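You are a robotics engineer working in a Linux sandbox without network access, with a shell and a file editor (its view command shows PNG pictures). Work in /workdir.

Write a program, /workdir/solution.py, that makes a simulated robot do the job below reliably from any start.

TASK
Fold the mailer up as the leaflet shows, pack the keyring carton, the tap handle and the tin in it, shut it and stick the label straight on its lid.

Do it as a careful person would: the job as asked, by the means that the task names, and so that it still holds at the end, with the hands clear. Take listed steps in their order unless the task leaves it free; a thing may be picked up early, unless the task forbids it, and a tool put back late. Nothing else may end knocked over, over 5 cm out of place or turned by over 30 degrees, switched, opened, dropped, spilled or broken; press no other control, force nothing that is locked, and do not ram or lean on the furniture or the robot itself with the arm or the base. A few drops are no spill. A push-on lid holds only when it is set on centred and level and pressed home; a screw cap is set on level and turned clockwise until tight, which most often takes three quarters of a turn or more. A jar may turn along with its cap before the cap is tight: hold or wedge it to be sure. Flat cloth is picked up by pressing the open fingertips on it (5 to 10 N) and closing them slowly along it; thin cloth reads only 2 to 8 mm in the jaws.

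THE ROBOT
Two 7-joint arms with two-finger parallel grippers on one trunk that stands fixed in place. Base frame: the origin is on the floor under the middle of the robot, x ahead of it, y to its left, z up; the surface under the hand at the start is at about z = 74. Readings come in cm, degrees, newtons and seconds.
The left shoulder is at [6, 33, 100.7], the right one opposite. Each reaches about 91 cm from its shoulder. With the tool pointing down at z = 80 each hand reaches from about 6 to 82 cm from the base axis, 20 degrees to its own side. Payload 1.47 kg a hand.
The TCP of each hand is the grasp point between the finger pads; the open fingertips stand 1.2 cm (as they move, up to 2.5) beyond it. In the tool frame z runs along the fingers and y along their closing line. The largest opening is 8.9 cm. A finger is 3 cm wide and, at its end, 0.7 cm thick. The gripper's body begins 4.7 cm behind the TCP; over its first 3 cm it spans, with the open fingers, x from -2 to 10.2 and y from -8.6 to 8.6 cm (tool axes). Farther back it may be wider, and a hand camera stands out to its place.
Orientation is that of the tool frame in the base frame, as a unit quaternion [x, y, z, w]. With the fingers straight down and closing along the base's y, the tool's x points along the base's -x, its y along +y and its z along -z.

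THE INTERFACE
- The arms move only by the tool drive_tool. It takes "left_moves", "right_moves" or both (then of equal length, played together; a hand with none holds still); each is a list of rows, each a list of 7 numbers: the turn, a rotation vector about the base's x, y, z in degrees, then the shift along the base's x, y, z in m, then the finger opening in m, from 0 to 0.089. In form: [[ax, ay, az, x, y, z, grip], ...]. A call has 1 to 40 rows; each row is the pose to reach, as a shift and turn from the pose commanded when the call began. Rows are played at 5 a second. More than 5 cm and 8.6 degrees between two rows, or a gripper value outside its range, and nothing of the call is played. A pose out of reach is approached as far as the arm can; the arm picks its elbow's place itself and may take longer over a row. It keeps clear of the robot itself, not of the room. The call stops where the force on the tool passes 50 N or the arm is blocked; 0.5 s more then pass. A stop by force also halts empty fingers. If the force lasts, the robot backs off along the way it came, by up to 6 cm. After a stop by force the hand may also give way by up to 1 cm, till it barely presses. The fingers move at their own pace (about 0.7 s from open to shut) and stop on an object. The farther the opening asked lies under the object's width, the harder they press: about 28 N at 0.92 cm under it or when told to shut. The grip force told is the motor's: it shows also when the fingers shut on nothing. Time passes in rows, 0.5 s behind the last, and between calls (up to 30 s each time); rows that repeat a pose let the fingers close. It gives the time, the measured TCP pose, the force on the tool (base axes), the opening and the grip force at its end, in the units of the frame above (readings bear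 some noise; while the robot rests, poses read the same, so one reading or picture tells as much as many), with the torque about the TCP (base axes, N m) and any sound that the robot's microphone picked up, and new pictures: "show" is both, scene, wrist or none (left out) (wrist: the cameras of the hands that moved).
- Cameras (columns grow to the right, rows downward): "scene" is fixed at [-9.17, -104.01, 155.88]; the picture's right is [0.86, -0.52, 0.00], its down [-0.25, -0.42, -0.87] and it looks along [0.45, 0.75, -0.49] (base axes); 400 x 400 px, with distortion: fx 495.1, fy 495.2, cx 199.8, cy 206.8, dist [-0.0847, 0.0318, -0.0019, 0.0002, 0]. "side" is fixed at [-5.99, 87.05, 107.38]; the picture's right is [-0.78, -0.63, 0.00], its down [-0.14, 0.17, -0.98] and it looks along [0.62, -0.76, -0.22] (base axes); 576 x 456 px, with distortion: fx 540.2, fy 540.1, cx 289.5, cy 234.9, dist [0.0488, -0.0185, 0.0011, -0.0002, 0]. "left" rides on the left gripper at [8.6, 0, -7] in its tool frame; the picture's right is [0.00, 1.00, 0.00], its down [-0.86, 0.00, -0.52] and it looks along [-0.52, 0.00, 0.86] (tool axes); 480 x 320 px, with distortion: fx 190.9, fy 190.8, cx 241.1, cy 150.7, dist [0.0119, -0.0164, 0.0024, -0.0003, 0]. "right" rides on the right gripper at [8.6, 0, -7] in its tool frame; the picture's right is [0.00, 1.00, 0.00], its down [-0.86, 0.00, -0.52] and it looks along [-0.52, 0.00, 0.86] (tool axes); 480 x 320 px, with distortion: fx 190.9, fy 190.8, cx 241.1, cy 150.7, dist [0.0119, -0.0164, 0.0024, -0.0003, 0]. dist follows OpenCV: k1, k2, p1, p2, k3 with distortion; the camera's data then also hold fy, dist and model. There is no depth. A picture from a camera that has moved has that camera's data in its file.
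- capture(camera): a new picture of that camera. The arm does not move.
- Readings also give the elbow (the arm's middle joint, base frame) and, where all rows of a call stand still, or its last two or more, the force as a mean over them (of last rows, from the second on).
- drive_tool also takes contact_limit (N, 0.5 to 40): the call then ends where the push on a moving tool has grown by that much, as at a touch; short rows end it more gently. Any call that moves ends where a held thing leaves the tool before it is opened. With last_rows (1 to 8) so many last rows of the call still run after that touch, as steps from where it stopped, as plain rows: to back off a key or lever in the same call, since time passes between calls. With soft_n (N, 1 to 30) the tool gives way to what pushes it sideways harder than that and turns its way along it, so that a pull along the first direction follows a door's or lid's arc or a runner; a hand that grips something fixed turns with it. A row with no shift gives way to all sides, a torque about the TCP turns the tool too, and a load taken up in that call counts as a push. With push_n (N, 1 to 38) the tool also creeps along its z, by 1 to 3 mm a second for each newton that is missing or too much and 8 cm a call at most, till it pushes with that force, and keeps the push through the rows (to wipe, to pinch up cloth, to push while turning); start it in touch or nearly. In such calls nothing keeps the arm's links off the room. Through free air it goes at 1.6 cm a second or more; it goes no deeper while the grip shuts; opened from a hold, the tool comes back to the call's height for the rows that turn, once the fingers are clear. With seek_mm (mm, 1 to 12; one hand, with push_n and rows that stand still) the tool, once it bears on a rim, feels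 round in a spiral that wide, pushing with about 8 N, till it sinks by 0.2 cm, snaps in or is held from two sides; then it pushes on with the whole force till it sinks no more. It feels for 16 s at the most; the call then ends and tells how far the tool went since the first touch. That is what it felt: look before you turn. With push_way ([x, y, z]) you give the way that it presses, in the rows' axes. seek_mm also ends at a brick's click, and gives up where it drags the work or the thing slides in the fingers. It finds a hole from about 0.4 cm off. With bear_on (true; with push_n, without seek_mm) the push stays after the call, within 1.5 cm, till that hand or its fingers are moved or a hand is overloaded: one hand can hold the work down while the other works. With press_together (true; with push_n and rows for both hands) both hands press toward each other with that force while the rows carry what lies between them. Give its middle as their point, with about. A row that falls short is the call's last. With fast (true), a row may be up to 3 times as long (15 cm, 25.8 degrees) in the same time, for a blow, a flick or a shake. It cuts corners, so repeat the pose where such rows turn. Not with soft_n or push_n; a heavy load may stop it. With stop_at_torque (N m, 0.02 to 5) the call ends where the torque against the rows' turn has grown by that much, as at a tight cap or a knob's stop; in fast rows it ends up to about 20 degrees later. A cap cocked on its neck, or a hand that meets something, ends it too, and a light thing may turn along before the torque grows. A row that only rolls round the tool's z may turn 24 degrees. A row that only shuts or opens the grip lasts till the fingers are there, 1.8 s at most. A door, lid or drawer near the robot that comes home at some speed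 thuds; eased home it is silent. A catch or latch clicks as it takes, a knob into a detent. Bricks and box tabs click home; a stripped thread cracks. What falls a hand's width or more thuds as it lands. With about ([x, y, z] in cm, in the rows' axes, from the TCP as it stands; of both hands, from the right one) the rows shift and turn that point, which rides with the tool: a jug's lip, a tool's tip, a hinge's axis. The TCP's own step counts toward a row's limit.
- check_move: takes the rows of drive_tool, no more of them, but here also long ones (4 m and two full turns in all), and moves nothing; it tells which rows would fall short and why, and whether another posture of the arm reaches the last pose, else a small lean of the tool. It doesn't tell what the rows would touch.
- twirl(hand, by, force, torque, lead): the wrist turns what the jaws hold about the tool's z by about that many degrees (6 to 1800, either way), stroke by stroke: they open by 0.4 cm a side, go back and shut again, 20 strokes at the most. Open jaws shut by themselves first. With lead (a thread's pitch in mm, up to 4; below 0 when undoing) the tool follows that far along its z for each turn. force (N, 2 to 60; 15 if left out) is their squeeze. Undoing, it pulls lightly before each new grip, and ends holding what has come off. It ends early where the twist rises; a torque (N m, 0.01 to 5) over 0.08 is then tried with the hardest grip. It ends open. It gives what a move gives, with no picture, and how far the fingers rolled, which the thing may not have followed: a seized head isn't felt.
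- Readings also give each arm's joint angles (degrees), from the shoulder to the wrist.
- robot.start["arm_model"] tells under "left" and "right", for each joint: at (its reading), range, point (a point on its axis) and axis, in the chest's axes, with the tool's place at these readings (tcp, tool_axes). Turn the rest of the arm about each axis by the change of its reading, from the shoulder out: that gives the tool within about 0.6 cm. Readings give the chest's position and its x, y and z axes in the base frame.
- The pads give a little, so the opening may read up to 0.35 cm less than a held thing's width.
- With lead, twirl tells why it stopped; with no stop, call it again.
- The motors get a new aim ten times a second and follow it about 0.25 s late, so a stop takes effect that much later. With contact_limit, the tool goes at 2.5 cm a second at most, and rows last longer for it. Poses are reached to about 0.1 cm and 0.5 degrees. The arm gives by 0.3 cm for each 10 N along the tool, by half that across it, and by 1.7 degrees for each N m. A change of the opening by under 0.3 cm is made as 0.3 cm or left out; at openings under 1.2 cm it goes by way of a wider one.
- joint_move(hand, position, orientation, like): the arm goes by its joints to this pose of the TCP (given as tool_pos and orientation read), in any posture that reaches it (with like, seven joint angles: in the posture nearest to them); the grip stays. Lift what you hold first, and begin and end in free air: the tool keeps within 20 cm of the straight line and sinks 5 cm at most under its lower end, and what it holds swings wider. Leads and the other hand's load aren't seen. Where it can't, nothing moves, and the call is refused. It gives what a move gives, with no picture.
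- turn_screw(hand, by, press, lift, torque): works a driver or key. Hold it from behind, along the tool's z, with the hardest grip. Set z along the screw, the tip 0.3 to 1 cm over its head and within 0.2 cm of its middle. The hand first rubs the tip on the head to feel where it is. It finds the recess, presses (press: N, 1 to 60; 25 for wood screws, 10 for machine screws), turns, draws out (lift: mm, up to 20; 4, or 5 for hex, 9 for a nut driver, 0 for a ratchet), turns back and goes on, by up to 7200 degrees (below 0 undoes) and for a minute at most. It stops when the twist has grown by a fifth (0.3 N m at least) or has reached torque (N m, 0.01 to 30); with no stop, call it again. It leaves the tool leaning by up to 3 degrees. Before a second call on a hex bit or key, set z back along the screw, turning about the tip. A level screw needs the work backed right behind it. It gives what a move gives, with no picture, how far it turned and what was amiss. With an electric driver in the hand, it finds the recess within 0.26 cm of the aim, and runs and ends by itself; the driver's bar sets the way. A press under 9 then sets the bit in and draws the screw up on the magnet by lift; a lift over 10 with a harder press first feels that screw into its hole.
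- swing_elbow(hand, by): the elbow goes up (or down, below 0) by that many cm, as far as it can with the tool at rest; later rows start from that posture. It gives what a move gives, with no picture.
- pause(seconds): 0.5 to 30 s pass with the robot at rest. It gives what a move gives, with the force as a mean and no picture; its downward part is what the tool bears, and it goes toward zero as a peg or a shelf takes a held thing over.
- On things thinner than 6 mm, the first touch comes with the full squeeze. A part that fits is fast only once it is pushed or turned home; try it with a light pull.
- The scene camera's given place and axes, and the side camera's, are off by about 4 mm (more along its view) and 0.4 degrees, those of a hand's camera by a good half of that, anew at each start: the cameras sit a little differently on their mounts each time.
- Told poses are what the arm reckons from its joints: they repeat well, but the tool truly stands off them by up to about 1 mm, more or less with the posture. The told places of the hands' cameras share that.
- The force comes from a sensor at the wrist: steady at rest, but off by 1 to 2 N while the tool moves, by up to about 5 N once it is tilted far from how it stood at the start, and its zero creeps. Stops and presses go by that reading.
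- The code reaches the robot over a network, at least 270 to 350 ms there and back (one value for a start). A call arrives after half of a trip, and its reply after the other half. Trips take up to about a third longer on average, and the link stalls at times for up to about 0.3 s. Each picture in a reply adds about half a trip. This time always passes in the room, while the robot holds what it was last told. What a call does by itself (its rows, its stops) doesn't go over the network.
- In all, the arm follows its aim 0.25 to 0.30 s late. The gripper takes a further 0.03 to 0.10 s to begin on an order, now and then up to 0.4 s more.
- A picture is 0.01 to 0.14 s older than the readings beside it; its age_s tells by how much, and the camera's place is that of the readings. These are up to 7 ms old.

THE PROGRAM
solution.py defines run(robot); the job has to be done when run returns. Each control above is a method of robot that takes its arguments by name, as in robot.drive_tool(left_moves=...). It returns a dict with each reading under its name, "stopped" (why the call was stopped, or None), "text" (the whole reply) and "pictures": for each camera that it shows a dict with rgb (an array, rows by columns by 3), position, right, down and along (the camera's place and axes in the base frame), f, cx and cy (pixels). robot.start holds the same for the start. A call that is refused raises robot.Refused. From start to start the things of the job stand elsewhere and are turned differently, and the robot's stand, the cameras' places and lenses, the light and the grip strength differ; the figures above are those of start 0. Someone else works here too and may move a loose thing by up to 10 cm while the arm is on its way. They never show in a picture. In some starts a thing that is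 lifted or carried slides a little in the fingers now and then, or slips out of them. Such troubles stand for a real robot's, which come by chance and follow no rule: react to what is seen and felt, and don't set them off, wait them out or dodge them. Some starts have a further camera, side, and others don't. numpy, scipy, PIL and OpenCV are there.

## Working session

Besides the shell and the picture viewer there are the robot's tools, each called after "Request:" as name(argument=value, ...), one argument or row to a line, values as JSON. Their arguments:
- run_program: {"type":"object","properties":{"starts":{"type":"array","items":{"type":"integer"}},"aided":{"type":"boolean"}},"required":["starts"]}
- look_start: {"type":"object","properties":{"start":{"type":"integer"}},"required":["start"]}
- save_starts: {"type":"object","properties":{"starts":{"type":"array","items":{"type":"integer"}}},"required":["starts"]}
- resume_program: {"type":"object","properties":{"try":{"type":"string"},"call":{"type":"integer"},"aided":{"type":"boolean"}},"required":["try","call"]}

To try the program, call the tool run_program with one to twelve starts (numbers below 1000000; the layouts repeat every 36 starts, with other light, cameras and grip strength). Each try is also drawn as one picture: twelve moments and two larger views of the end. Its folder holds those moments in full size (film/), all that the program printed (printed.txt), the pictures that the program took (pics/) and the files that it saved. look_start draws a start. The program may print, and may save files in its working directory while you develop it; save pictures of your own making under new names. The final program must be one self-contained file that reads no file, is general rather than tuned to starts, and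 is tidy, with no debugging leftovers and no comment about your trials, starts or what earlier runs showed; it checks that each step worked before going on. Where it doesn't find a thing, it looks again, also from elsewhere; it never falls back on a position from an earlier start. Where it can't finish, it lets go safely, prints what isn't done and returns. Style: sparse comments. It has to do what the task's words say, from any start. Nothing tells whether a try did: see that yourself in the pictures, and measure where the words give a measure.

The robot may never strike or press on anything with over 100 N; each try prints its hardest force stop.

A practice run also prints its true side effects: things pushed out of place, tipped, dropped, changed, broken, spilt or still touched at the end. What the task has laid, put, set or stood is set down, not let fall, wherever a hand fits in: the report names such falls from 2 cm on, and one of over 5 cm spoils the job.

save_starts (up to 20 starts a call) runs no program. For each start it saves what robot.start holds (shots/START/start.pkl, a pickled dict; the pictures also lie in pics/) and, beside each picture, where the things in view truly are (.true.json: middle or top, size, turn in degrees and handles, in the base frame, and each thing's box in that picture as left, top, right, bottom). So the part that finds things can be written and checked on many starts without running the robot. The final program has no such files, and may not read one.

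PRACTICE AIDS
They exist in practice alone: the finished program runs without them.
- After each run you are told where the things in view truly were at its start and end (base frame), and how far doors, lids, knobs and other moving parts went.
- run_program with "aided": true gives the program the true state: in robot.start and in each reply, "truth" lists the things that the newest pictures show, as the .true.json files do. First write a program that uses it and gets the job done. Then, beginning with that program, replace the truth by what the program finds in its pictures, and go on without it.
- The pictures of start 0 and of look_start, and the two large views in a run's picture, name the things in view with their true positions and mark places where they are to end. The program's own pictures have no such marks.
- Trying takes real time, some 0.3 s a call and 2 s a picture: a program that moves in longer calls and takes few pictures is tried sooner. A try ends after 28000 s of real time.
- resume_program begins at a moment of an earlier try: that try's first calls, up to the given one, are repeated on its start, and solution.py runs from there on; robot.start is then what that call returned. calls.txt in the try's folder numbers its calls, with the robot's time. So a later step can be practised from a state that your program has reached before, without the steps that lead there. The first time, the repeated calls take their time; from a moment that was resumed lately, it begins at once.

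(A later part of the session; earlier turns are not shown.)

```bash
cd /workdir && cat core.py && cat fold.py && cat solution.py && cat dev.py
```

```text
import re

import numpy as np
from scipy.spatial.transform import Rotation as Rot

TABLE = 74.0
HAND = {1: 'left', -1: 'right'}
DOWN = Rot.from_quat([0, 1, 0, 0])
UP = np.array([0, 0, 1.0])
CARD = 0.27
HALF_U, HALF_V, EAR_V, WALL = 5.15, 9.33, 9.0, 6.83
OUTER, TOP, INNER = 6.79, 0.7, 6.58


def rx(d): return Rot.from_euler('x', d, degrees=True)
def ry(d): return Rot.from_euler('y', d, degrees=True)
def rz(d): return Rot.from_euler('z', d, degrees=True)
def cos(d): return np.cos(np.radians(d))
def sin(d): return np.sin(np.radians(d))
def ray(d): return np.array([cos(d), sin(d)])
def ramp(x, x0, x1, y0, y1): return float(np.interp(x, [x0, x1], [y0, y1]))


def tool(s, lean=0, roll=0, pitch=0):
    """Hand s leans to its own side and (pitch) to the robot; roll 0 has the camera in front, 90 inward."""
    return ry(-pitch) * rx(-s * lean) * rz(s * roll) * DOWN


def tip_length(grip):
    return float(np.interp(grip, [0, 3, 6, 7.5, 8.9], [2.45, 2.47, 2.08, 1.72, 1.2]))


class Frame:
    def __init__(self, origin, yaw, z=TABLE):
        self.o = np.array([origin[0], origin[1], z], float)
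        self.yaw = yaw
        self.R = rz(yaw)

    def at(self, p): return self.o + self.R.apply(p)
    def local(self, p): return self.R.inv().apply(np.asarray(p, float) - self.o)

    def tip(self, p, R, grip=0, x=0, y=0):
        """The pose that puts the point (x, y) of the fingertips' plane at p."""
        R = self.R * R
        return self.at(p) - R.apply([x, y, tip_length(grip)]), R, grip


class Arms:
    def __init__(self, robot):
        self.robot, self.last = robot, robot.start
        self.cmd, self.loaded = {}, False
        for s in HAND:
            self.cmd[s] = (*self.pose(s), min(8.9, self.opening(s)))

    def pose(self, s):
        return np.array(self.last[HAND[s] + '_tool_pos'], float), Rot.from_quat(self.last[HAND[s] + '_orientation'])

    def force(self, s): return np.array(self.last[HAND[s] + '_ft_force'], float)
    def opening(self, s): return float(self.last[HAND[s] + '_opening'])
    def sync(self, s): self.cmd[s] = (*self.pose(s), self.cmd[s][2])

    def shifted(self, s, d, grip=None):
        p, R, g = self.cmd[s]
        return p + d, R, g if grip is None else grip

    def travel(self, s, goal, **options):
        """Through free air, rolling the way round that keeps the last joint off its stop."""
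        def split(p, R, _):
            z = R.apply(UP)
            axis = np.cross(-UP, z)
            tilt = axis / max(np.linalg.norm(axis), 1e-9) * np.arccos(np.clip(-z[2], -1, 1))
            x = Rot.from_rotvec(-tilt).apply(R.apply([-1, 0, 0]))
            wrist = p - 25 * z
            home = np.degrees(np.arctan2(wrist[1] - 33 * s, wrist[0] - 6)) - 10 * s
            return tilt, home + s * (s * (np.degrees(np.arctan2(x[1], x[0])) - home) % 360)
        (p0, _, g0), (p1, _, g1) = self.cmd[s], goal
        (tilt0, roll0), (tilt1, roll1) = split(*self.cmd[s]), split(*goal)
        way = [(p0 + (p1 - p0) * t, Rot.from_rotvec(tilt0 + (tilt1 - tilt0) * t) * rz(roll0 + (roll1 - roll0) * t) * DOWN, g0 + (g1 - g0) * t)
               for t in (0.25, 0.5, 0.75, 1)]
        return self.go({s: way}, **options)

    def rows(self, ways, step, turn):
        rows, now = {s: [] for s in ways}, {s: self.cmd[s] for s in ways}
        for k in range(max(map(len, ways.values()))):
            goal = {s: w[min(k, len(w) - 1)] for s, w in ways.items()}
            spin = {s: (goal[s][1] * now[s][1].inv()).as_rotvec() for s in ways}
            n = max(max(np.linalg.norm(goal[s][0] - now[s][0]) / step, np.degrees(np.linalg.norm(spin[s])) / turn)
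                    for s in ways)
            n = max(1, int(np.ceil(n - 1e-6)))
            for s in ways:
                (p0, R0, g0), (p1, _, g1) = now[s], goal[s]
                rows[s] += [(p0 + (p1 - p0) * t, Rot.from_rotvec(spin[s] * t) * R0, g0 + (g1 - g0) * t)
                            for t in np.arange(1, n + 1) / n]
            now = goal
        return rows

    def go(self, ways, step=4.0, turn=8.4, dwell=0, show=None, **options):
        """Drives through {hand: [(position, rotation, grip), ...]}; False where the move was cut short."""
        rows = {s: r + r[-1:] * dwell for s, r in self.rows(ways, step, turn).items()}
        while True:
            count = len(next(iter(rows.values())))
            args = dict(options, show=show) if show and count <= 40 else dict(options)
            for s in rows:
                p0, R0, _ = self.cmd[s]
                args[HAND[s] + '_moves'] = [
                    [*np.degrees((R * R0.inv()).as_rotvec()).tolist(), *((p - p0) / 100).tolist(),
                     float(np.clip(g / 100, 0, 0.089))] for p, R, g in rows[s][:40]]
            self.last = self.robot.drive_tool(**args)
            for l in self.last['text'].split('\n'):
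                if not l.startswith(('left', 'right', 'truth', 'chest', 'clock', 'stop')) and l: print('  >>', l[:120])
            stopped, before = self.last['stopped'], dict(self.cmd)
            if not stopped and 'out of reach' not in self.last['text']:
                for s in rows:
                    self.cmd[s] = rows[s][:40][-1]
                    if 'push_n' in options:
                        self.sync(s)
                if count <= 40:
                    return True
                rows = {s: r[40:] for s, r in rows.items()}
                continue
            done = re.search(r'row (\d+)', stopped or self.last['text'].split('out of reach')[1])
            done = min(int(done.group(1)) if done else 1, count) - 1
            for s in rows:
                self.cmd[s] = rows[s][done]
            for s in (HAND if stopped else rows):
                self.sync(s)
            if stopped and 'left the tool' in stopped and not self.loaded:
                ways = {s: rows[s][done:] if s in rows else [before[s]] for s in HAND}
                rows = self.rows(ways, step, turn)
                continue
            if stopped and 'as much as was asked' in stopped:
                return False
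            print('CUT', stopped, [l[:200] for l in self.last['text'].split('\n') if 'out of reach' in l])
            raise SystemExit
from core import *
import dev


def chain(a, c, r=INNER):
    return OUTER * ray(a) + TOP * ray(a + min(0.7 * c, 90)) + r * ray(a + c) + 0.14 * ray(a + c - 90) + [0, 0.14]


class Job:
    def __init__(self, robot):
        self.arms = Arms(robot)
        self.locate()

    def locate(self):
        f = dev.tframe(self.arms.last)
        self.box = Frame(f.o, f.psi)
        return self.box

    def note(self, tag, *cams):
        r = self.arms.last; ang = dev.angles(r); m = dev.truth(r).get('mailer')
        for c in cams:
            t = self.arms.robot.capture(camera=c); ang.update(dev.angles(t)); m = dev.truth(t).get('mailer', m)
        seen = self.__dict__.setdefault('seen', {})
        a = ' '.join(f'{dev.short(n)}={v}' for n, v in sorted(ang.items()) if abs(v - seen.get(n, 0)) > 1)
        seen.update({n: v for n, v in ang.items() if abs(v - seen.get(n, 0)) > 1})
        at = f"@{m['centre'][0]},{m['centre'][1]},{m['yaw'] + 90:.0f},t{m['tilt']}" if m else ''
        print(f"{r['clock']:.0f} {tag}", *[HAND[s][0].upper() + ','.join(f'{v:.0f}' for v in self.arms.force(s)) for s in HAND], a, at if at != seen.get('at') else '')
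        seen['at'] = at

    def rest(self, s):
        return self.box.tip([-8, s * 22, 24], tool(s, 20, 45), 3)

    def press(self, s, at, force):
        A = self.arms
        A.go({s: [at(8), at(1), at(1), at(-0.4)]}, dwell=1)
        f = A.force(s)[2]
        A.go({s: [A.shifted(s, -UP * np.clip((force - f) * 0.67 / max(f, 8), -0.5, 1.0))]}, dwell=1)
        self.note('held')

    def unpress(self, s):
        A = self.arms
        back = -A.cmd[s][1].apply([0, 0, 1])
        A.go({s: [A.shifted(s, UP * 2), A.shifted(s, UP * 2 + back * 8)]}, dwell=1)
        A.sync(s)

    def hold_base(self, s):
        self.press(s, lambda h: self.box.tip([0, -s * 0.5, h], tool(s, 45, 90), 4, x=-1.5), 25)

    def hold_side(self, s):
        self.press(s, lambda h: self.box.tip([0, s * 18.5, h], tool(s, 50, 90), 7, x=-1.5), 25)

    def pry(self, s, spot, way, along, R, grip, push, lift=0.9):
        """One finger raises the card's edge by friction, then the other, still low, takes it over.

        Returns pose(shift, lean) for the low finger, the shift counted from the edge as it lay.
        """
        A, B = self.arms, self.box
        spot, way, along = (np.array([*p, 0.0]) for p in (spot, way, along))
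        span = grip + 0.4
        x, y = np.copysign(1.5, R.apply([1, 0, 0]) @ way), np.copysign(span / 2, -R.apply([0, 1, 0]) @ along)
        w, tilt = B.R.apply(way), np.degrees(np.arcsin(lift / span))
        def pose(shift, lean, yaw=-4):
            turn = Rot.from_rotvec(np.cross(along, way) * np.radians(yaw)) * Rot.from_rotvec(np.cross(along, UP) * np.radians(lean))
            return B.tip(spot + shift, turn * R, grip, x, y)
        lead = span * sin(4)
        def ready(h): return pose(-way * (0.8 + lead) + UP * h, -1, 4)
        A.go({s: [ready(4), ready(0.5), ready(0.5), ready(-0.13)]}, dwell=2)
        sink = np.clip((4 - A.force(s)[2]) / 25, -0.15, 0.2)
        A.go({s: [A.shifted(s, -UP * sink)]}, dwell=7, push_n=push + 1, push_way=w.tolist())
        d = B.R.inv().apply(A.pose(s)[0] - pose(-way * lead, -1, 4)[0])
        spot = spot + d
        self.note(f'edge {d @ way:.2f} {d[2]:.2f}')
        A.go({s: [pose(-way * lead + UP * 0.28, -1, 4)]}, dwell=1); self.note('unloaded')
        spot = spot + way * np.clip((push + A.force(s) @ w) / 17, -0.2, 0.35)
        A.go({s: [pose(-way * lead + UP * 0.28, -1, 4)] * 2 + [pose(-way * lead + UP * 0.38, tilt, 4)]}, turn=4); self.note('nudged')
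        A.go({s: [pose(UP * 0.38, tilt, 0), pose(UP * 0.38, tilt, -4)]}); self.note('handed')
        return pose, tilt

    def wing_at(self, s, a, back=0):
        L, d = 15.2, ramp(a, 55, 80, 1.5, 2.5)
        r = L - d * cos(45) * (a > 90)
        p = [HALF_U + r * cos(a) + 0.14 * sin(a) + back, s * (10 - d * sin(45)), r * sin(a) - d * cos(45) * (a <= 90)]
        return self.box.tip(p, rz(s * ramp(a, 20, 70, 12, 0)) * tool(s, 45), 0, x=1.5)

    def lift_back(self, s, push=5.5):
        A, B = self.arms, self.box
        L, slant = 15.28, 18.7
        pose, tilt = self.pry(s, (HALF_U + L, s * 9.9), (-cos(slant), -s * sin(slant)), (-sin(slant), s * cos(slant)), tool(s, 0, slant), 2.6, push)
        def arc(a, back=0):
            shift = [L * (cos(a) - 1) + back, 0, L * sin(a) - 0.5 - ramp(a, 55, 80, 0, 1)]
            return pose(np.array(shift), ramp(a, 10, 45, tilt, -45), ramp(a, 10, 60, -4, -slant))
        for b in (35, 70):
            A.go({s: [arc(a) for a in np.arange(b - 30, b + 1, 2.5)]}); self.note(f'BW {b}')
        A.go({s: [arc(a, 0.5) for a in range(60, 29, -10)] + [arc(25, 2)]}, dwell=1)
        A.sync(s); self.note('BW A', 'side')

    def back_wall(self, s):
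        A, B = self.arms, self.box
        def at(a): return self.wing_at(s, a)
        A.go({s: [self.wing_at(s, 22, 2)] + [at(a) for a in range(25, 61, 5)]}); self.note('BW 60')
        A.go({s: [at(a) for a in range(65, 91, 5)]}); self.note('BW 90', 'side')
        A.go({s: [at(a) for a in range(95, 136, 5)]}); self.note('BW 135')
        def low(a, r=6.0): return B.tip([HALF_U + r * cos(a) + 0.14 * sin(a), s * 5, 0.14 + r * sin(a) - 0.14 * cos(a) + 0.3], tool(s, 30), 0, x=1.5)
        A.go({s: [low(133, 10), low(135, 7), low(140), low(145), low(150), low(155), low(160), low(164)]}, dwell=3); self.note('BW 150', 'side')
        A.go({s: [low(168), low(172)]}, dwell=10); self.note('BW 160', 'side')
        A.go({s: [low(172)]}, dwell=15); self.note('BW 160', 'side')
        A.go({s: [low(135, 7), low(133, 10)] + [at(a) for a in range(130, 69, -10)]})
        A.go({s: [A.shifted(s, B.R.apply([1, s * 12, 4]))]}); self.note('BW free', 'side')

    def front_at(self, s, a, back=0):
        d = 1.2
        r = WALL - d * (a > 90)
        p = [-HALF_U - r * cos(a) - 0.14 * sin(a) - back, s * 3, 0.14 + r * sin(a) - 0.14 * cos(a) - d * (a <= 90)]
        return self.box.tip(p, tool(s, 0, 0, ramp(a, 90, 130, 0, 10)), 0, x=-1.5)

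    def lift_front(self, s, push=9):
        A, B = self.arms, self.box
        pose, tilt = self.pry(s, (-HALF_U - WALL, s * 2), (1, 0), (0, -s), tool(s), 3.6, push, 0.8)
        def arc(a, back=0): return pose(np.array([WALL * (1 - cos(a)) + ramp(a, 20, 45, 0.05, -0.2) - back, 0, WALL * sin(a) - 0.4]), tilt)
        for b in (35, 65):
            A.go({s: [arc(a) for a in range(b - 25, b + 1, 5)]}); self.note(f'FW {b}')
        A.go({s: [arc(a, 0.5) for a in (50, 35)] + [arc(25, 1.5)]}, dwell=1); A.sync(s); self.note('FW A')

    def front_wall(self, s):
        A, B = self.arms, self.box
        def at(a): return self.front_at(s, a)
        A.go({s: [B.tip([-15, s * 3, 12], tool(s)), self.front_at(s, 20, 1.5)] + [at(a) for a in range(20, 136, 5)]}, dwell=8); self.note('FW 135')
        A.go({s: [at(a) for a in range(125, 59, -10)] + [B.tip([-11, s * 8, 13], tool(s, 10))]}); self.note('FW free', 'side')

    def back_ear(self, s):
        A, B = self.arms, self.box
        def at(u, v, h, swing, lean): return B.tip([HALF_U + u, s * (EAR_V + v), h], rz(s * swing) * tool(s, lean, 90), 0)
        A.go({s: [at(4.5, 11, 9, -8, 50), at(4.5, 7, 4, -8, 54), at(4.5, 3.5, 2.1, -8, 54)]})
        A.go({s: [at(0, 3.5, 2.1, -8, 54), at(-1.8, 3.2, 2.1, 8, 55)]}, step=1.2); self.note('ear 45', 'side')
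        A.go({s: [at(-3, 2.6, 2.1, 35, 56), at(-3.7, 1.2, 2.4, 52, 51)]}, step=1.2); self.note('ear 90', 'side')
        A.go({s: [at(-3.7, -1, 2.6, 62, 49), at(-2.9, -2.8, 2.6, 72, 49), at(-1.2, -3.4, 2.3, 78, 51)]}, step=1.2, dwell=5); self.note('ear 170', 'side')
        A.go({s: [at(-4, -3.4, 3.5, 75, 49), at(-6, -2.5, 6, 70, 49), at(-8, -1, 11, 60, 45), at(-8, 6, 14, 30, 45)]}, step=2); self.note('ear free', 'scene')

    def front_ear(self, s):
        A, B = self.arms, self.box
        Q = tool(s, 25, 0, 5)
        def at(u, v, h): return B.tip([-HALF_U - u, s * (EAR_V + v), h], Q, 0)
        A.go({s: [at(5.5, 3.6, 11), at(5.5, 3.6, 2.4)]})
        A.go({s: [at(u, v, 2.4) for u, v in ((1, 3.6), (-1, 3.3), (-2.6, 2.4), (-3.2, 0.6))]}, step=1.2); self.note('ear 100')
        A.go({s: [at(u, v, 2.4) for u, v in ((-3.5, -1.2), (-3.6, -2.6), (-3.2, -3.4), (-2.4, -3.5))]}, step=1, dwell=3); self.note('ear 160', 'side')
        A.go({s: [at(-3.8, -3.2, 3), at(-4.2, -2.8, 6), at(-4.2, -1.5, 9), at(-5, 3, 13)]}, step=2); self.note('ear free', 'scene')

    def grip_front(self, s):
        A, B = self.arms, self.box
        R = tool(s, 46, 90)
        def at(d, g, out=0, down=0): return B.tip([-HALF_U - out, s * (4.2 + d * sin(46)), 4.7 + d * cos(46) - down], R, g)
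        A.go({s: [at(14, 5, 1), at(0, 5, 1), at(0, 2, 0.2), at(0, 0)]}, dwell=3)
        A.go({s: [at(0, 0, 0, 0.5)]}, dwell=1); self.note(f'grip {A.opening(s)}')

    def raise_side(self, s):
        A, B = self.arms, self.box
        full = OUTER + TOP + INNER
        pose, tilt = self.pry(s, (1.5, s * (HALF_V + full)), (0, -s), (-1, 0), tool(s, 0, 90), 3.6, 7, 0.8)
        def arc(a, c, lean=tilt, yaw=-4):
            p = chain(a, c)
            return pose(np.array([0, s * (p[0] - full), p[1] - 0.3]), lean, yaw)
        A.go({s: [arc(a, c) for a, c in ((2, 5), (3, 9), (4, 14), (6, 22), (10, 30), (16, 36))]}, step=0.8); self.note('side 16/36')
        A.go({s: [arc(18, 36, -28), arc(18, 36, -28, 0), arc(18, 36, -28, 4)]}); self.note('deeper')
        def at(a, c, roll, g=0, u=-1, pitch=8):
            p = chain(a, c) - [0, 2.5] if a + c < 90 else chain(a, c, 4.1)
            return B.tip([u, s * (HALF_V + p[0] + 1.5 * sin(roll) + 0.4 * cos(roll)), p[1]], tool(s, 0, roll, pitch), g)
        A.go({s: [at(30, 38, 90, 3.6, -0.5, 22), at(42, 40, 90, 2.5, -1.2, 18), at(52, 42, 80, 0, -1.4, 16)]}, step=1.2); self.note('side 52/42', 'side')
        A.go({s: [at(62, 42, 60, 0, -1.4, 16), at(72, 42, 40, 0, -1.4, 16), at(82, 42, 20, 0, -1.2, 13), at(90, 42, 0)]}, step=1.2); self.note('outer 90', 'side')
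        A.go({s: [at(90, c, 0) for c in (50, 60, 70, 80, 92)]}, step=1, dwell=2); self.note('roll 92', 'side')

    def close_side(self, s):
        A, B = self.arms, self.box
        def jaw(v, h, g, finger=-1, lean=0): return B.tip([-0.6, s * (HALF_V + v), h], tool(s, lean, 0, 7), g, y=s * finger * g / 2)
        p = chain(90, 82, 4.1)
        A.go({s: [jaw(*p, g) for g in (0, 1.5, 3, 4.5, 6, 7.2, 7.2, 7.2)]}, step=1.5); self.note('straddle', 'side')
        A.go({s: [jaw(-4.5, 5.5, 7.2), jaw(-4.5, 5.5, 7.2), jaw(-4.5, 5.2, 6), jaw(-4.5, 4.8, 5), jaw(-4.3, 4, 4.5), jaw(-3.9, 2.8, 4.1)]}, step=0.8); self.note('down', 'side')
        A.go({s: [jaw(0.14, 2.8, g, 1) for g in (3.5, 3, 2.5, 2, 1.5)] + [jaw(0.14, 2.8, 0.6, 1)]}, dwell=3)
        self.note(f'pinched {A.opening(s)}', 'side')
        A.go({s: [A.shifted(s, 0, 2.5), A.shifted(s, 0, 2.5), A.shifted(s, UP * 6.5, 2.5)]}); self.note('side free', 'side', 'scene')
        def top(h): return B.tip([-0.6, s * 8.6, h], tool(s, 0, 35), 0)
        A.go({s: [top(9), top(9), top(7.5), top(7), top(6.5), top(6)]}, dwell=2); self.note('pressed', 'side')
        A.go({s: [top(12)]})

    def square_back(self, s):
        A, B = self.arms, self.box
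        A.go({s: [B.tip([2, s * 22, 14], tool(s, 45, 30), 0), B.tip([14, s * 20, 13], tool(s, 45), 0), self.wing_at(s, 62, 1)]})
        A.go({s: [self.wing_at(s, a) for a in range(64, 100, 5)]}, dwell=6); self.note('square', 'side')
        A.go({s: [self.wing_at(s, a) for a in (95, 85, 75)] + [B.tip([10, s * 22, 14], tool(s, 45), 0)]}); self.note('squared', 'side')

    def pack(self, name):
        A, s = self.arms, 1
        t = None
        for c in ('scene', 'side', 'left'):
            t = t or dev.truth(A.robot.capture(camera=c)).get(name)
        width, thick = t['size'][1:]
        pitch, roll, u, floor = {'keyring carton': (8, 0, 0.45, CARD), 'tin': (8, 0, -0.5, CARD + 1.7), 'tap handle': (0, 90, -0.7, CARD + 3.5)}[name]
        spot = np.array(t['centre'][:2])
        home = np.degrees(np.arctan2(*(spot - [6, 33 * s])[::-1]))
        yaw = home + 40 if name == 'tin' else home + 20 + (t['yaw'] - home - 20) % 180
        F, R = Frame(spot, yaw), tool(s, 0, 0, pitch)
        low = 0.6
        A.go({s: [A.shifted(s, UP * (TABLE + 29 - A.cmd[s][0][2]))]})
        A.travel(s, F.tip([0, 0, 26], R, width + 2))
        A.go({s: [F.tip([0, 0, 4], R, width + 2), F.tip([0, 0, low], R, width + 2), F.tip([0, 0, low], R, width + 0.3), F.tip([0, 0, low], R, width - 1)]}, dwell=3)
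        self.note(f'grip {A.opening(s)}')
        A.loaded = True
        A.go({s: [A.shifted(s, UP * 26)]})
        B, Q = self.box, tool(s, 0, roll, pitch or 14)
        def at(h, g=width - 1, back=0): return B.tip([u - back, 0, floor + low + h], Q, width)[:2] + (g,)
        A.travel(s, at(26 - floor, back=4))
        A.go({s: [at(11, back=2), at(6, back=0.8), at(1.5)]}); self.note('above', 'side')
        A.go({s: [at(-0.5)]}, contact_limit=4); self.note(f'down {B.local(A.pose(s)[0]) - B.local(at(0)[0])}', 'side')
        A.loaded = False
        A.go({s: [A.shifted(s, 0, width + 0.5)] * 3 + [at(6, width + 0.5, 0.8), at(11, width + 0.5, 2), at(20, width + 0.5, 4)]}); self.note('packed', 'side', 'left')

    def pinch_wall(self, s):
        A, B = self.arms, self.box
        R = tool(s, 0, 0, 20)
        def at(d, g, down=0, out=0): return B.tip([-1.6 - out, s * 8.98, 4.5 + d - down], R, g)
        A.travel(s, at(10, 4, 0, 4))
        A.go({s: [at(5, 4, 0, 0.5), at(3.5, 4)]})
        A.go({s: [at(0, 4), at(0, 2), at(0, 0)]}, dwell=3)
        A.go({s: [at(0, 0, 0.4)]}, dwell=1); self.note(f'wall {A.opening(s)}')

    def wing(self, s):
        A, B = self.arms, self.box
        def at(u, v, swing, h=11.8): return B.tip([HALF_U + u, s * (8.22 + v), h], rz(s * swing) * tool(s, 48, 90), 0)
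        A.travel(s, at(3, 12, -8, 17))
        A.go({s: [at(3, 4.8, -8)]})
        A.go({s: [at(0, 4.8, -8), at(-2.5, 4.4, 8)]}, step=1.2); self.note('wing 45', 'side')
        A.go({s: [at(-4.2, 3.2, 30), at(-5, 1.2, 45)]}, step=1.2); self.note('wing 90', 'side')
        A.go({s: [at(-4.7, -1.5, 55), at(-3.5, -3.4, 62), at(-1.6, -4.3, 66)]}, step=1.2, dwell=8); self.note('wing 160', 'side')
        A.go({s: [at(-4.5, -4, 62), at(-7, -2.5, 55, 13), at(-9, 1, 45, 16), at(-9, 8, 25, 18)]}, step=2); self.note('wing free', 'side', 'scene')

    def flap(self, s):
        A, B = self.arms, self.box
        top = 0.135 + WALL + 9.94
        def at(a, g, out=0): return B.tip([HALF_U - 4 * sin(a), s * (5 + out), top + 4 * cos(a)], tool(s, 90, 90 - a), g)
        A.travel(s, at(0, 5, 12))
        A.go({s: [at(0, 5), at(0, 1.5), at(0, 0.7)]}, dwell=2); self.note('caged', 'side')
        A.go({s: [at(a, 0.7) for a in range(10, 91, 10)]}, dwell=5); self.note('flap 90', 'side')
        A.go({s: [at(a, 0.7) for a in (80, 65, 50)] + [at(50, 3), at(50, 3), at(50, 3, 8)]}); self.note('flap free', 'side', 'scene')

    def clear(self, s, grip=None):
        A = self.arms
        back = -A.cmd[s][1].apply([0, 0, 1])
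        A.go({s: ([A.shifted(s, 0, grip)] * 2 if grip else []) + [A.shifted(s, UP * 2, grip), A.shifted(s, UP * 2 + back * 10, grip)]})
import sys; sys.path.insert(0,'/workdir')
from fold import *
def run(robot):
    J=Job(robot); A=J.arms; B=J.box
    A.go({1:[B.tip([-8,14,24],tool(1,20,60),0)]})
    J.pinch_wall(-1); J.locate(); J.wing(1); J.locate()
    J.clear(-1,4); A.sync(-1); B=J.locate()
    A.go({-1:[B.tip([-7,-20,18],tool(-1,25,30),0)]})
    J.pinch_wall(1); J.locate(); J.wing(-1); J.locate()
    J.flap(-1)
import numpy as np, json, pickle
from scipy.spatial.transform import Rotation as Rot, Slerp
DOWN=Rot.from_quat([0,1,0,0])
def rz(d): return Rot.from_euler('z',d,degrees=True)
def ry(d): return Rot.from_euler('y',d,degrees=True)
def rx(d): return Rot.from_euler('x',d,degrees=True)
def axes(z,y):
    z=np.array(z,float); z/=np.linalg.norm(z); y=np.array(y,float); y-=z*(y@z); y/=np.linalg.norm(y)
    return Rot.from_matrix(np.c_[np.cross(y,z),y,z])
class Bot:
    def __init__(s,robot):
        s.r=robot; s.last=robot.start; s.cmd={}; s.grip={}
        for h in ('left','right'):
            s.sync(h); s.grip[h]=min(8.9,s.last[h+'_opening'])
    def sync(s,h):
        s.cmd[h]=(np.array(s.last[h+'_tool_pos'],float),Rot.from_quat(s.last[h+'_orientation']))
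    def pos(s,h): return np.array(s.last[h+'_tool_pos'],float)
    def force(s,h): return np.array(s.last[h+'_ft_force'],float)
    def go(s,left=None,right=None,step=3.0,turn=8.0,show=None,hold=0,**kw):
        """left/right: lists of (p,R,grip) waypoints of equal length"""
        ways={h:w for h,w in (('left',left),('right',right)) if w is not None}
        ways={h:([w] if isinstance(w,tuple) else w) for h,w in ways.items()}
        cur={h:(s.cmd[h][0],s.cmd[h][1],s.grip[h]) for h in ways}
        rows={h:[] for h in ways}
        for k in range(len(next(iter(ways.values())))):
            nxt={}; n=1
            for h in ways:
                p,R,g=ways[h][k]; p0,R0,g0=cur[h]
                p=p0 if p is None else np.array(p,float); R=R0 if R is None else R; g=g0 if g is None else g
                nxt[h]=(p,R,g)
                n=max(n,int(np.ceil(np.linalg.norm(p-p0)/step-1e-6)),int(np.ceil(np.degrees((R*R0.inv()).magnitude())/turn-1e-6)))
            for h in ways:
                p,R,g=nxt[h]; p0,R0,g0=cur[h]; rv=(R*R0.inv()).as_rotvec()
                for i in range(1,n+1):
                    t=i/n; rows[h].append((p0+(p-p0)*t,Rot.from_rotvec(rv*t)*R0,g0+(g-g0)*t))
            cur=nxt
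        for h in ways: rows[h]+=[rows[h][-1]]*hold
        N=len(next(iter(rows.values())))
        for a in range(0,N,40):
            args={}
            for h in ways:
                p0,R0=s.cmd[h]
                args[h+'_moves']=[[*map(float,np.degrees((R*R0.inv()).as_rotvec())),*map(float,(p-p0)/100),float(np.clip(g/100,0,0.089))] for p,R,g in rows[h][a:a+40]]
            if show and a+40>=N: args['show']=show
            s.last=s.r.drive_tool(**args,**kw)
            for h in ways:
                p,R,g=rows[h][a:a+40][-1]; s.cmd[h]=(p,R); s.grip[h]=g
            if s.last['stopped']:
                if 'as much as was asked' not in s.last['stopped']: print('STOPPED',s.last['stopped'])
                for h in ('left','right'): s.sync(h)
                return s.last
        for h in ways:
            e=np.linalg.norm(s.pos(h)-s.cmd[h][0]); ea=np.degrees((Rot.from_quat(s.last[h+'_orientation'])*s.cmd[h][1].inv()).magnitude())
            if 'push_n' in kw: s.sync(h)
            elif 'out of reach' in s.last['text']:
                print('  short',h,round(e,2),round(ea,1), s.last[h+'_joint angles'],notes(s.last)); s.sync(h)
        return s.last
    def snap(s,cam):
        r=s.r.capture(camera=cam); s.cap=r; return r
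def truth(r): 
    t=r.get('truth',[])
    if isinstance(t,dict): t=t.get('things',t)
    return {x['name']:x for x in t}
def angles(r):
    return {n.replace('mailer ',''):round(t['now']) for n,t in truth(r).items() if 'now' in t}
class Frame:
    def __init__(s,o,psi): s.o=np.array([o[0],o[1],74.0]); s.psi=psi; s.R=rz(psi)
    def p(s,u,v,w): return s.o+s.R.apply([u,v,w])
    def inv(s,p): return s.R.inv().apply(np.array(p)-s.o)
def tframe(r):
    T=truth(r); m=T['mailer']; psi=np.radians(m['yaw']+90); o=np.array(m['centre'][:2])
    a=[np.arctan2(*((np.array(t['pivot'][:2])-o)[::-1]))+(np.pi/2 if 'right' in n else -np.pi/2) for n,t in T.items() if 'inner' in n or 'wall top' in n]
    d=[(x-psi+np.pi)%(2*np.pi)-np.pi for x in a]; d=[x for x in d if abs(x)<0.02]
    if d: psi+=np.mean(d)
    return Frame(o,np.degrees(psi))
def short(n): return ''.join(w[0] for w in n.split()).upper()
def rep(b,tag=''):
    r=b.last; T=truth(r); m=T.get('mailer')
    a=' '.join(f'{short(n)}={v}' for n,v in sorted(angles(r).items()) if v!=0)
    print(f"[{r['clock']:.0f}] {tag} L{np.round(b.force('left'),1).tolist()} R{np.round(b.force('right'),1).tolist()} | {a} |",(m['centre'],m['yaw'],m['tilt']) if m else '')

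def notes(r):
    return [l[:250] for l in r['text'].split('\n') if not l.startswith(('left_','right_','clock','chest','left joints','right joints','truth'))]
def reach(g): return float(np.interp(g,[0,3,6,7.5,8.9],[2.45,2.47,2.08,1.72,1.2]))
def tipw(F,uvw,R,g=0,at=(0,0)):
    """pose whose fingertip point (tool x,y = at) is at uvw; R in frame F"""
    R=F.R*R
    return (F.p(*uvw)-R.apply([at[0],at[1],reach(g)]),R,g)
FING=np.array([[x,y*s,-z] for x in (-1.5,1.5) for s in (-1,1) for z in np.arange(0,4.01,0.1) for y in (0.4,)]+
              [[x,s*min(0.4+z,1.2),-z] for x in (-0.8,0.8) for s in (-1,1) for z in np.arange(0,4.01,0.1)])
def touch(hinge,out,a,R,r,L):
    """tip-centre position (frame coords) so that shut fingers touch the outer face of a panel at angle a, tip at radius r"""
    hinge=np.array(hinge,float); out=np.array(out,float); c,s=np.cos(np.radians(a)),np.sin(np.radians(a))
    rad=out*c+np.array([0,0,s]); n=-out*s+np.array([0,0,c])
    P=R.apply(FING); k=P@rad+r<=L
    if not k.any(): k=P@rad<=(P@rad).min()+0.05
    return hinge+rad*r-n*(0.14+(P[k]@n).max())
def low(R): return -R.apply(FING)[:,2].min()
import os,time
def ticket(tag):
    k=0
    while True:
        try: os.makedirs(f'/tmp/tickets/{tag}_{k}'); return k
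        except FileExistsError: k+=1
def brief(b,tag='',h=('left','right')):
    r=b.last; a=' '.join(f'{short(n)}={v}' for n,v in sorted(angles(r).items()) if v!=0); m=truth(r).get('mailer')
    print(f"{r['clock']:.0f} {tag}",*[x[0].upper()+','.join(f'{v:.0f}' for v in b.force(x)) for x in h],a,(f"@{m['centre'][0]},{m['centre'][1]},{m['yaw']+90:.0f},t{m['tilt']}" if m else ''))
```

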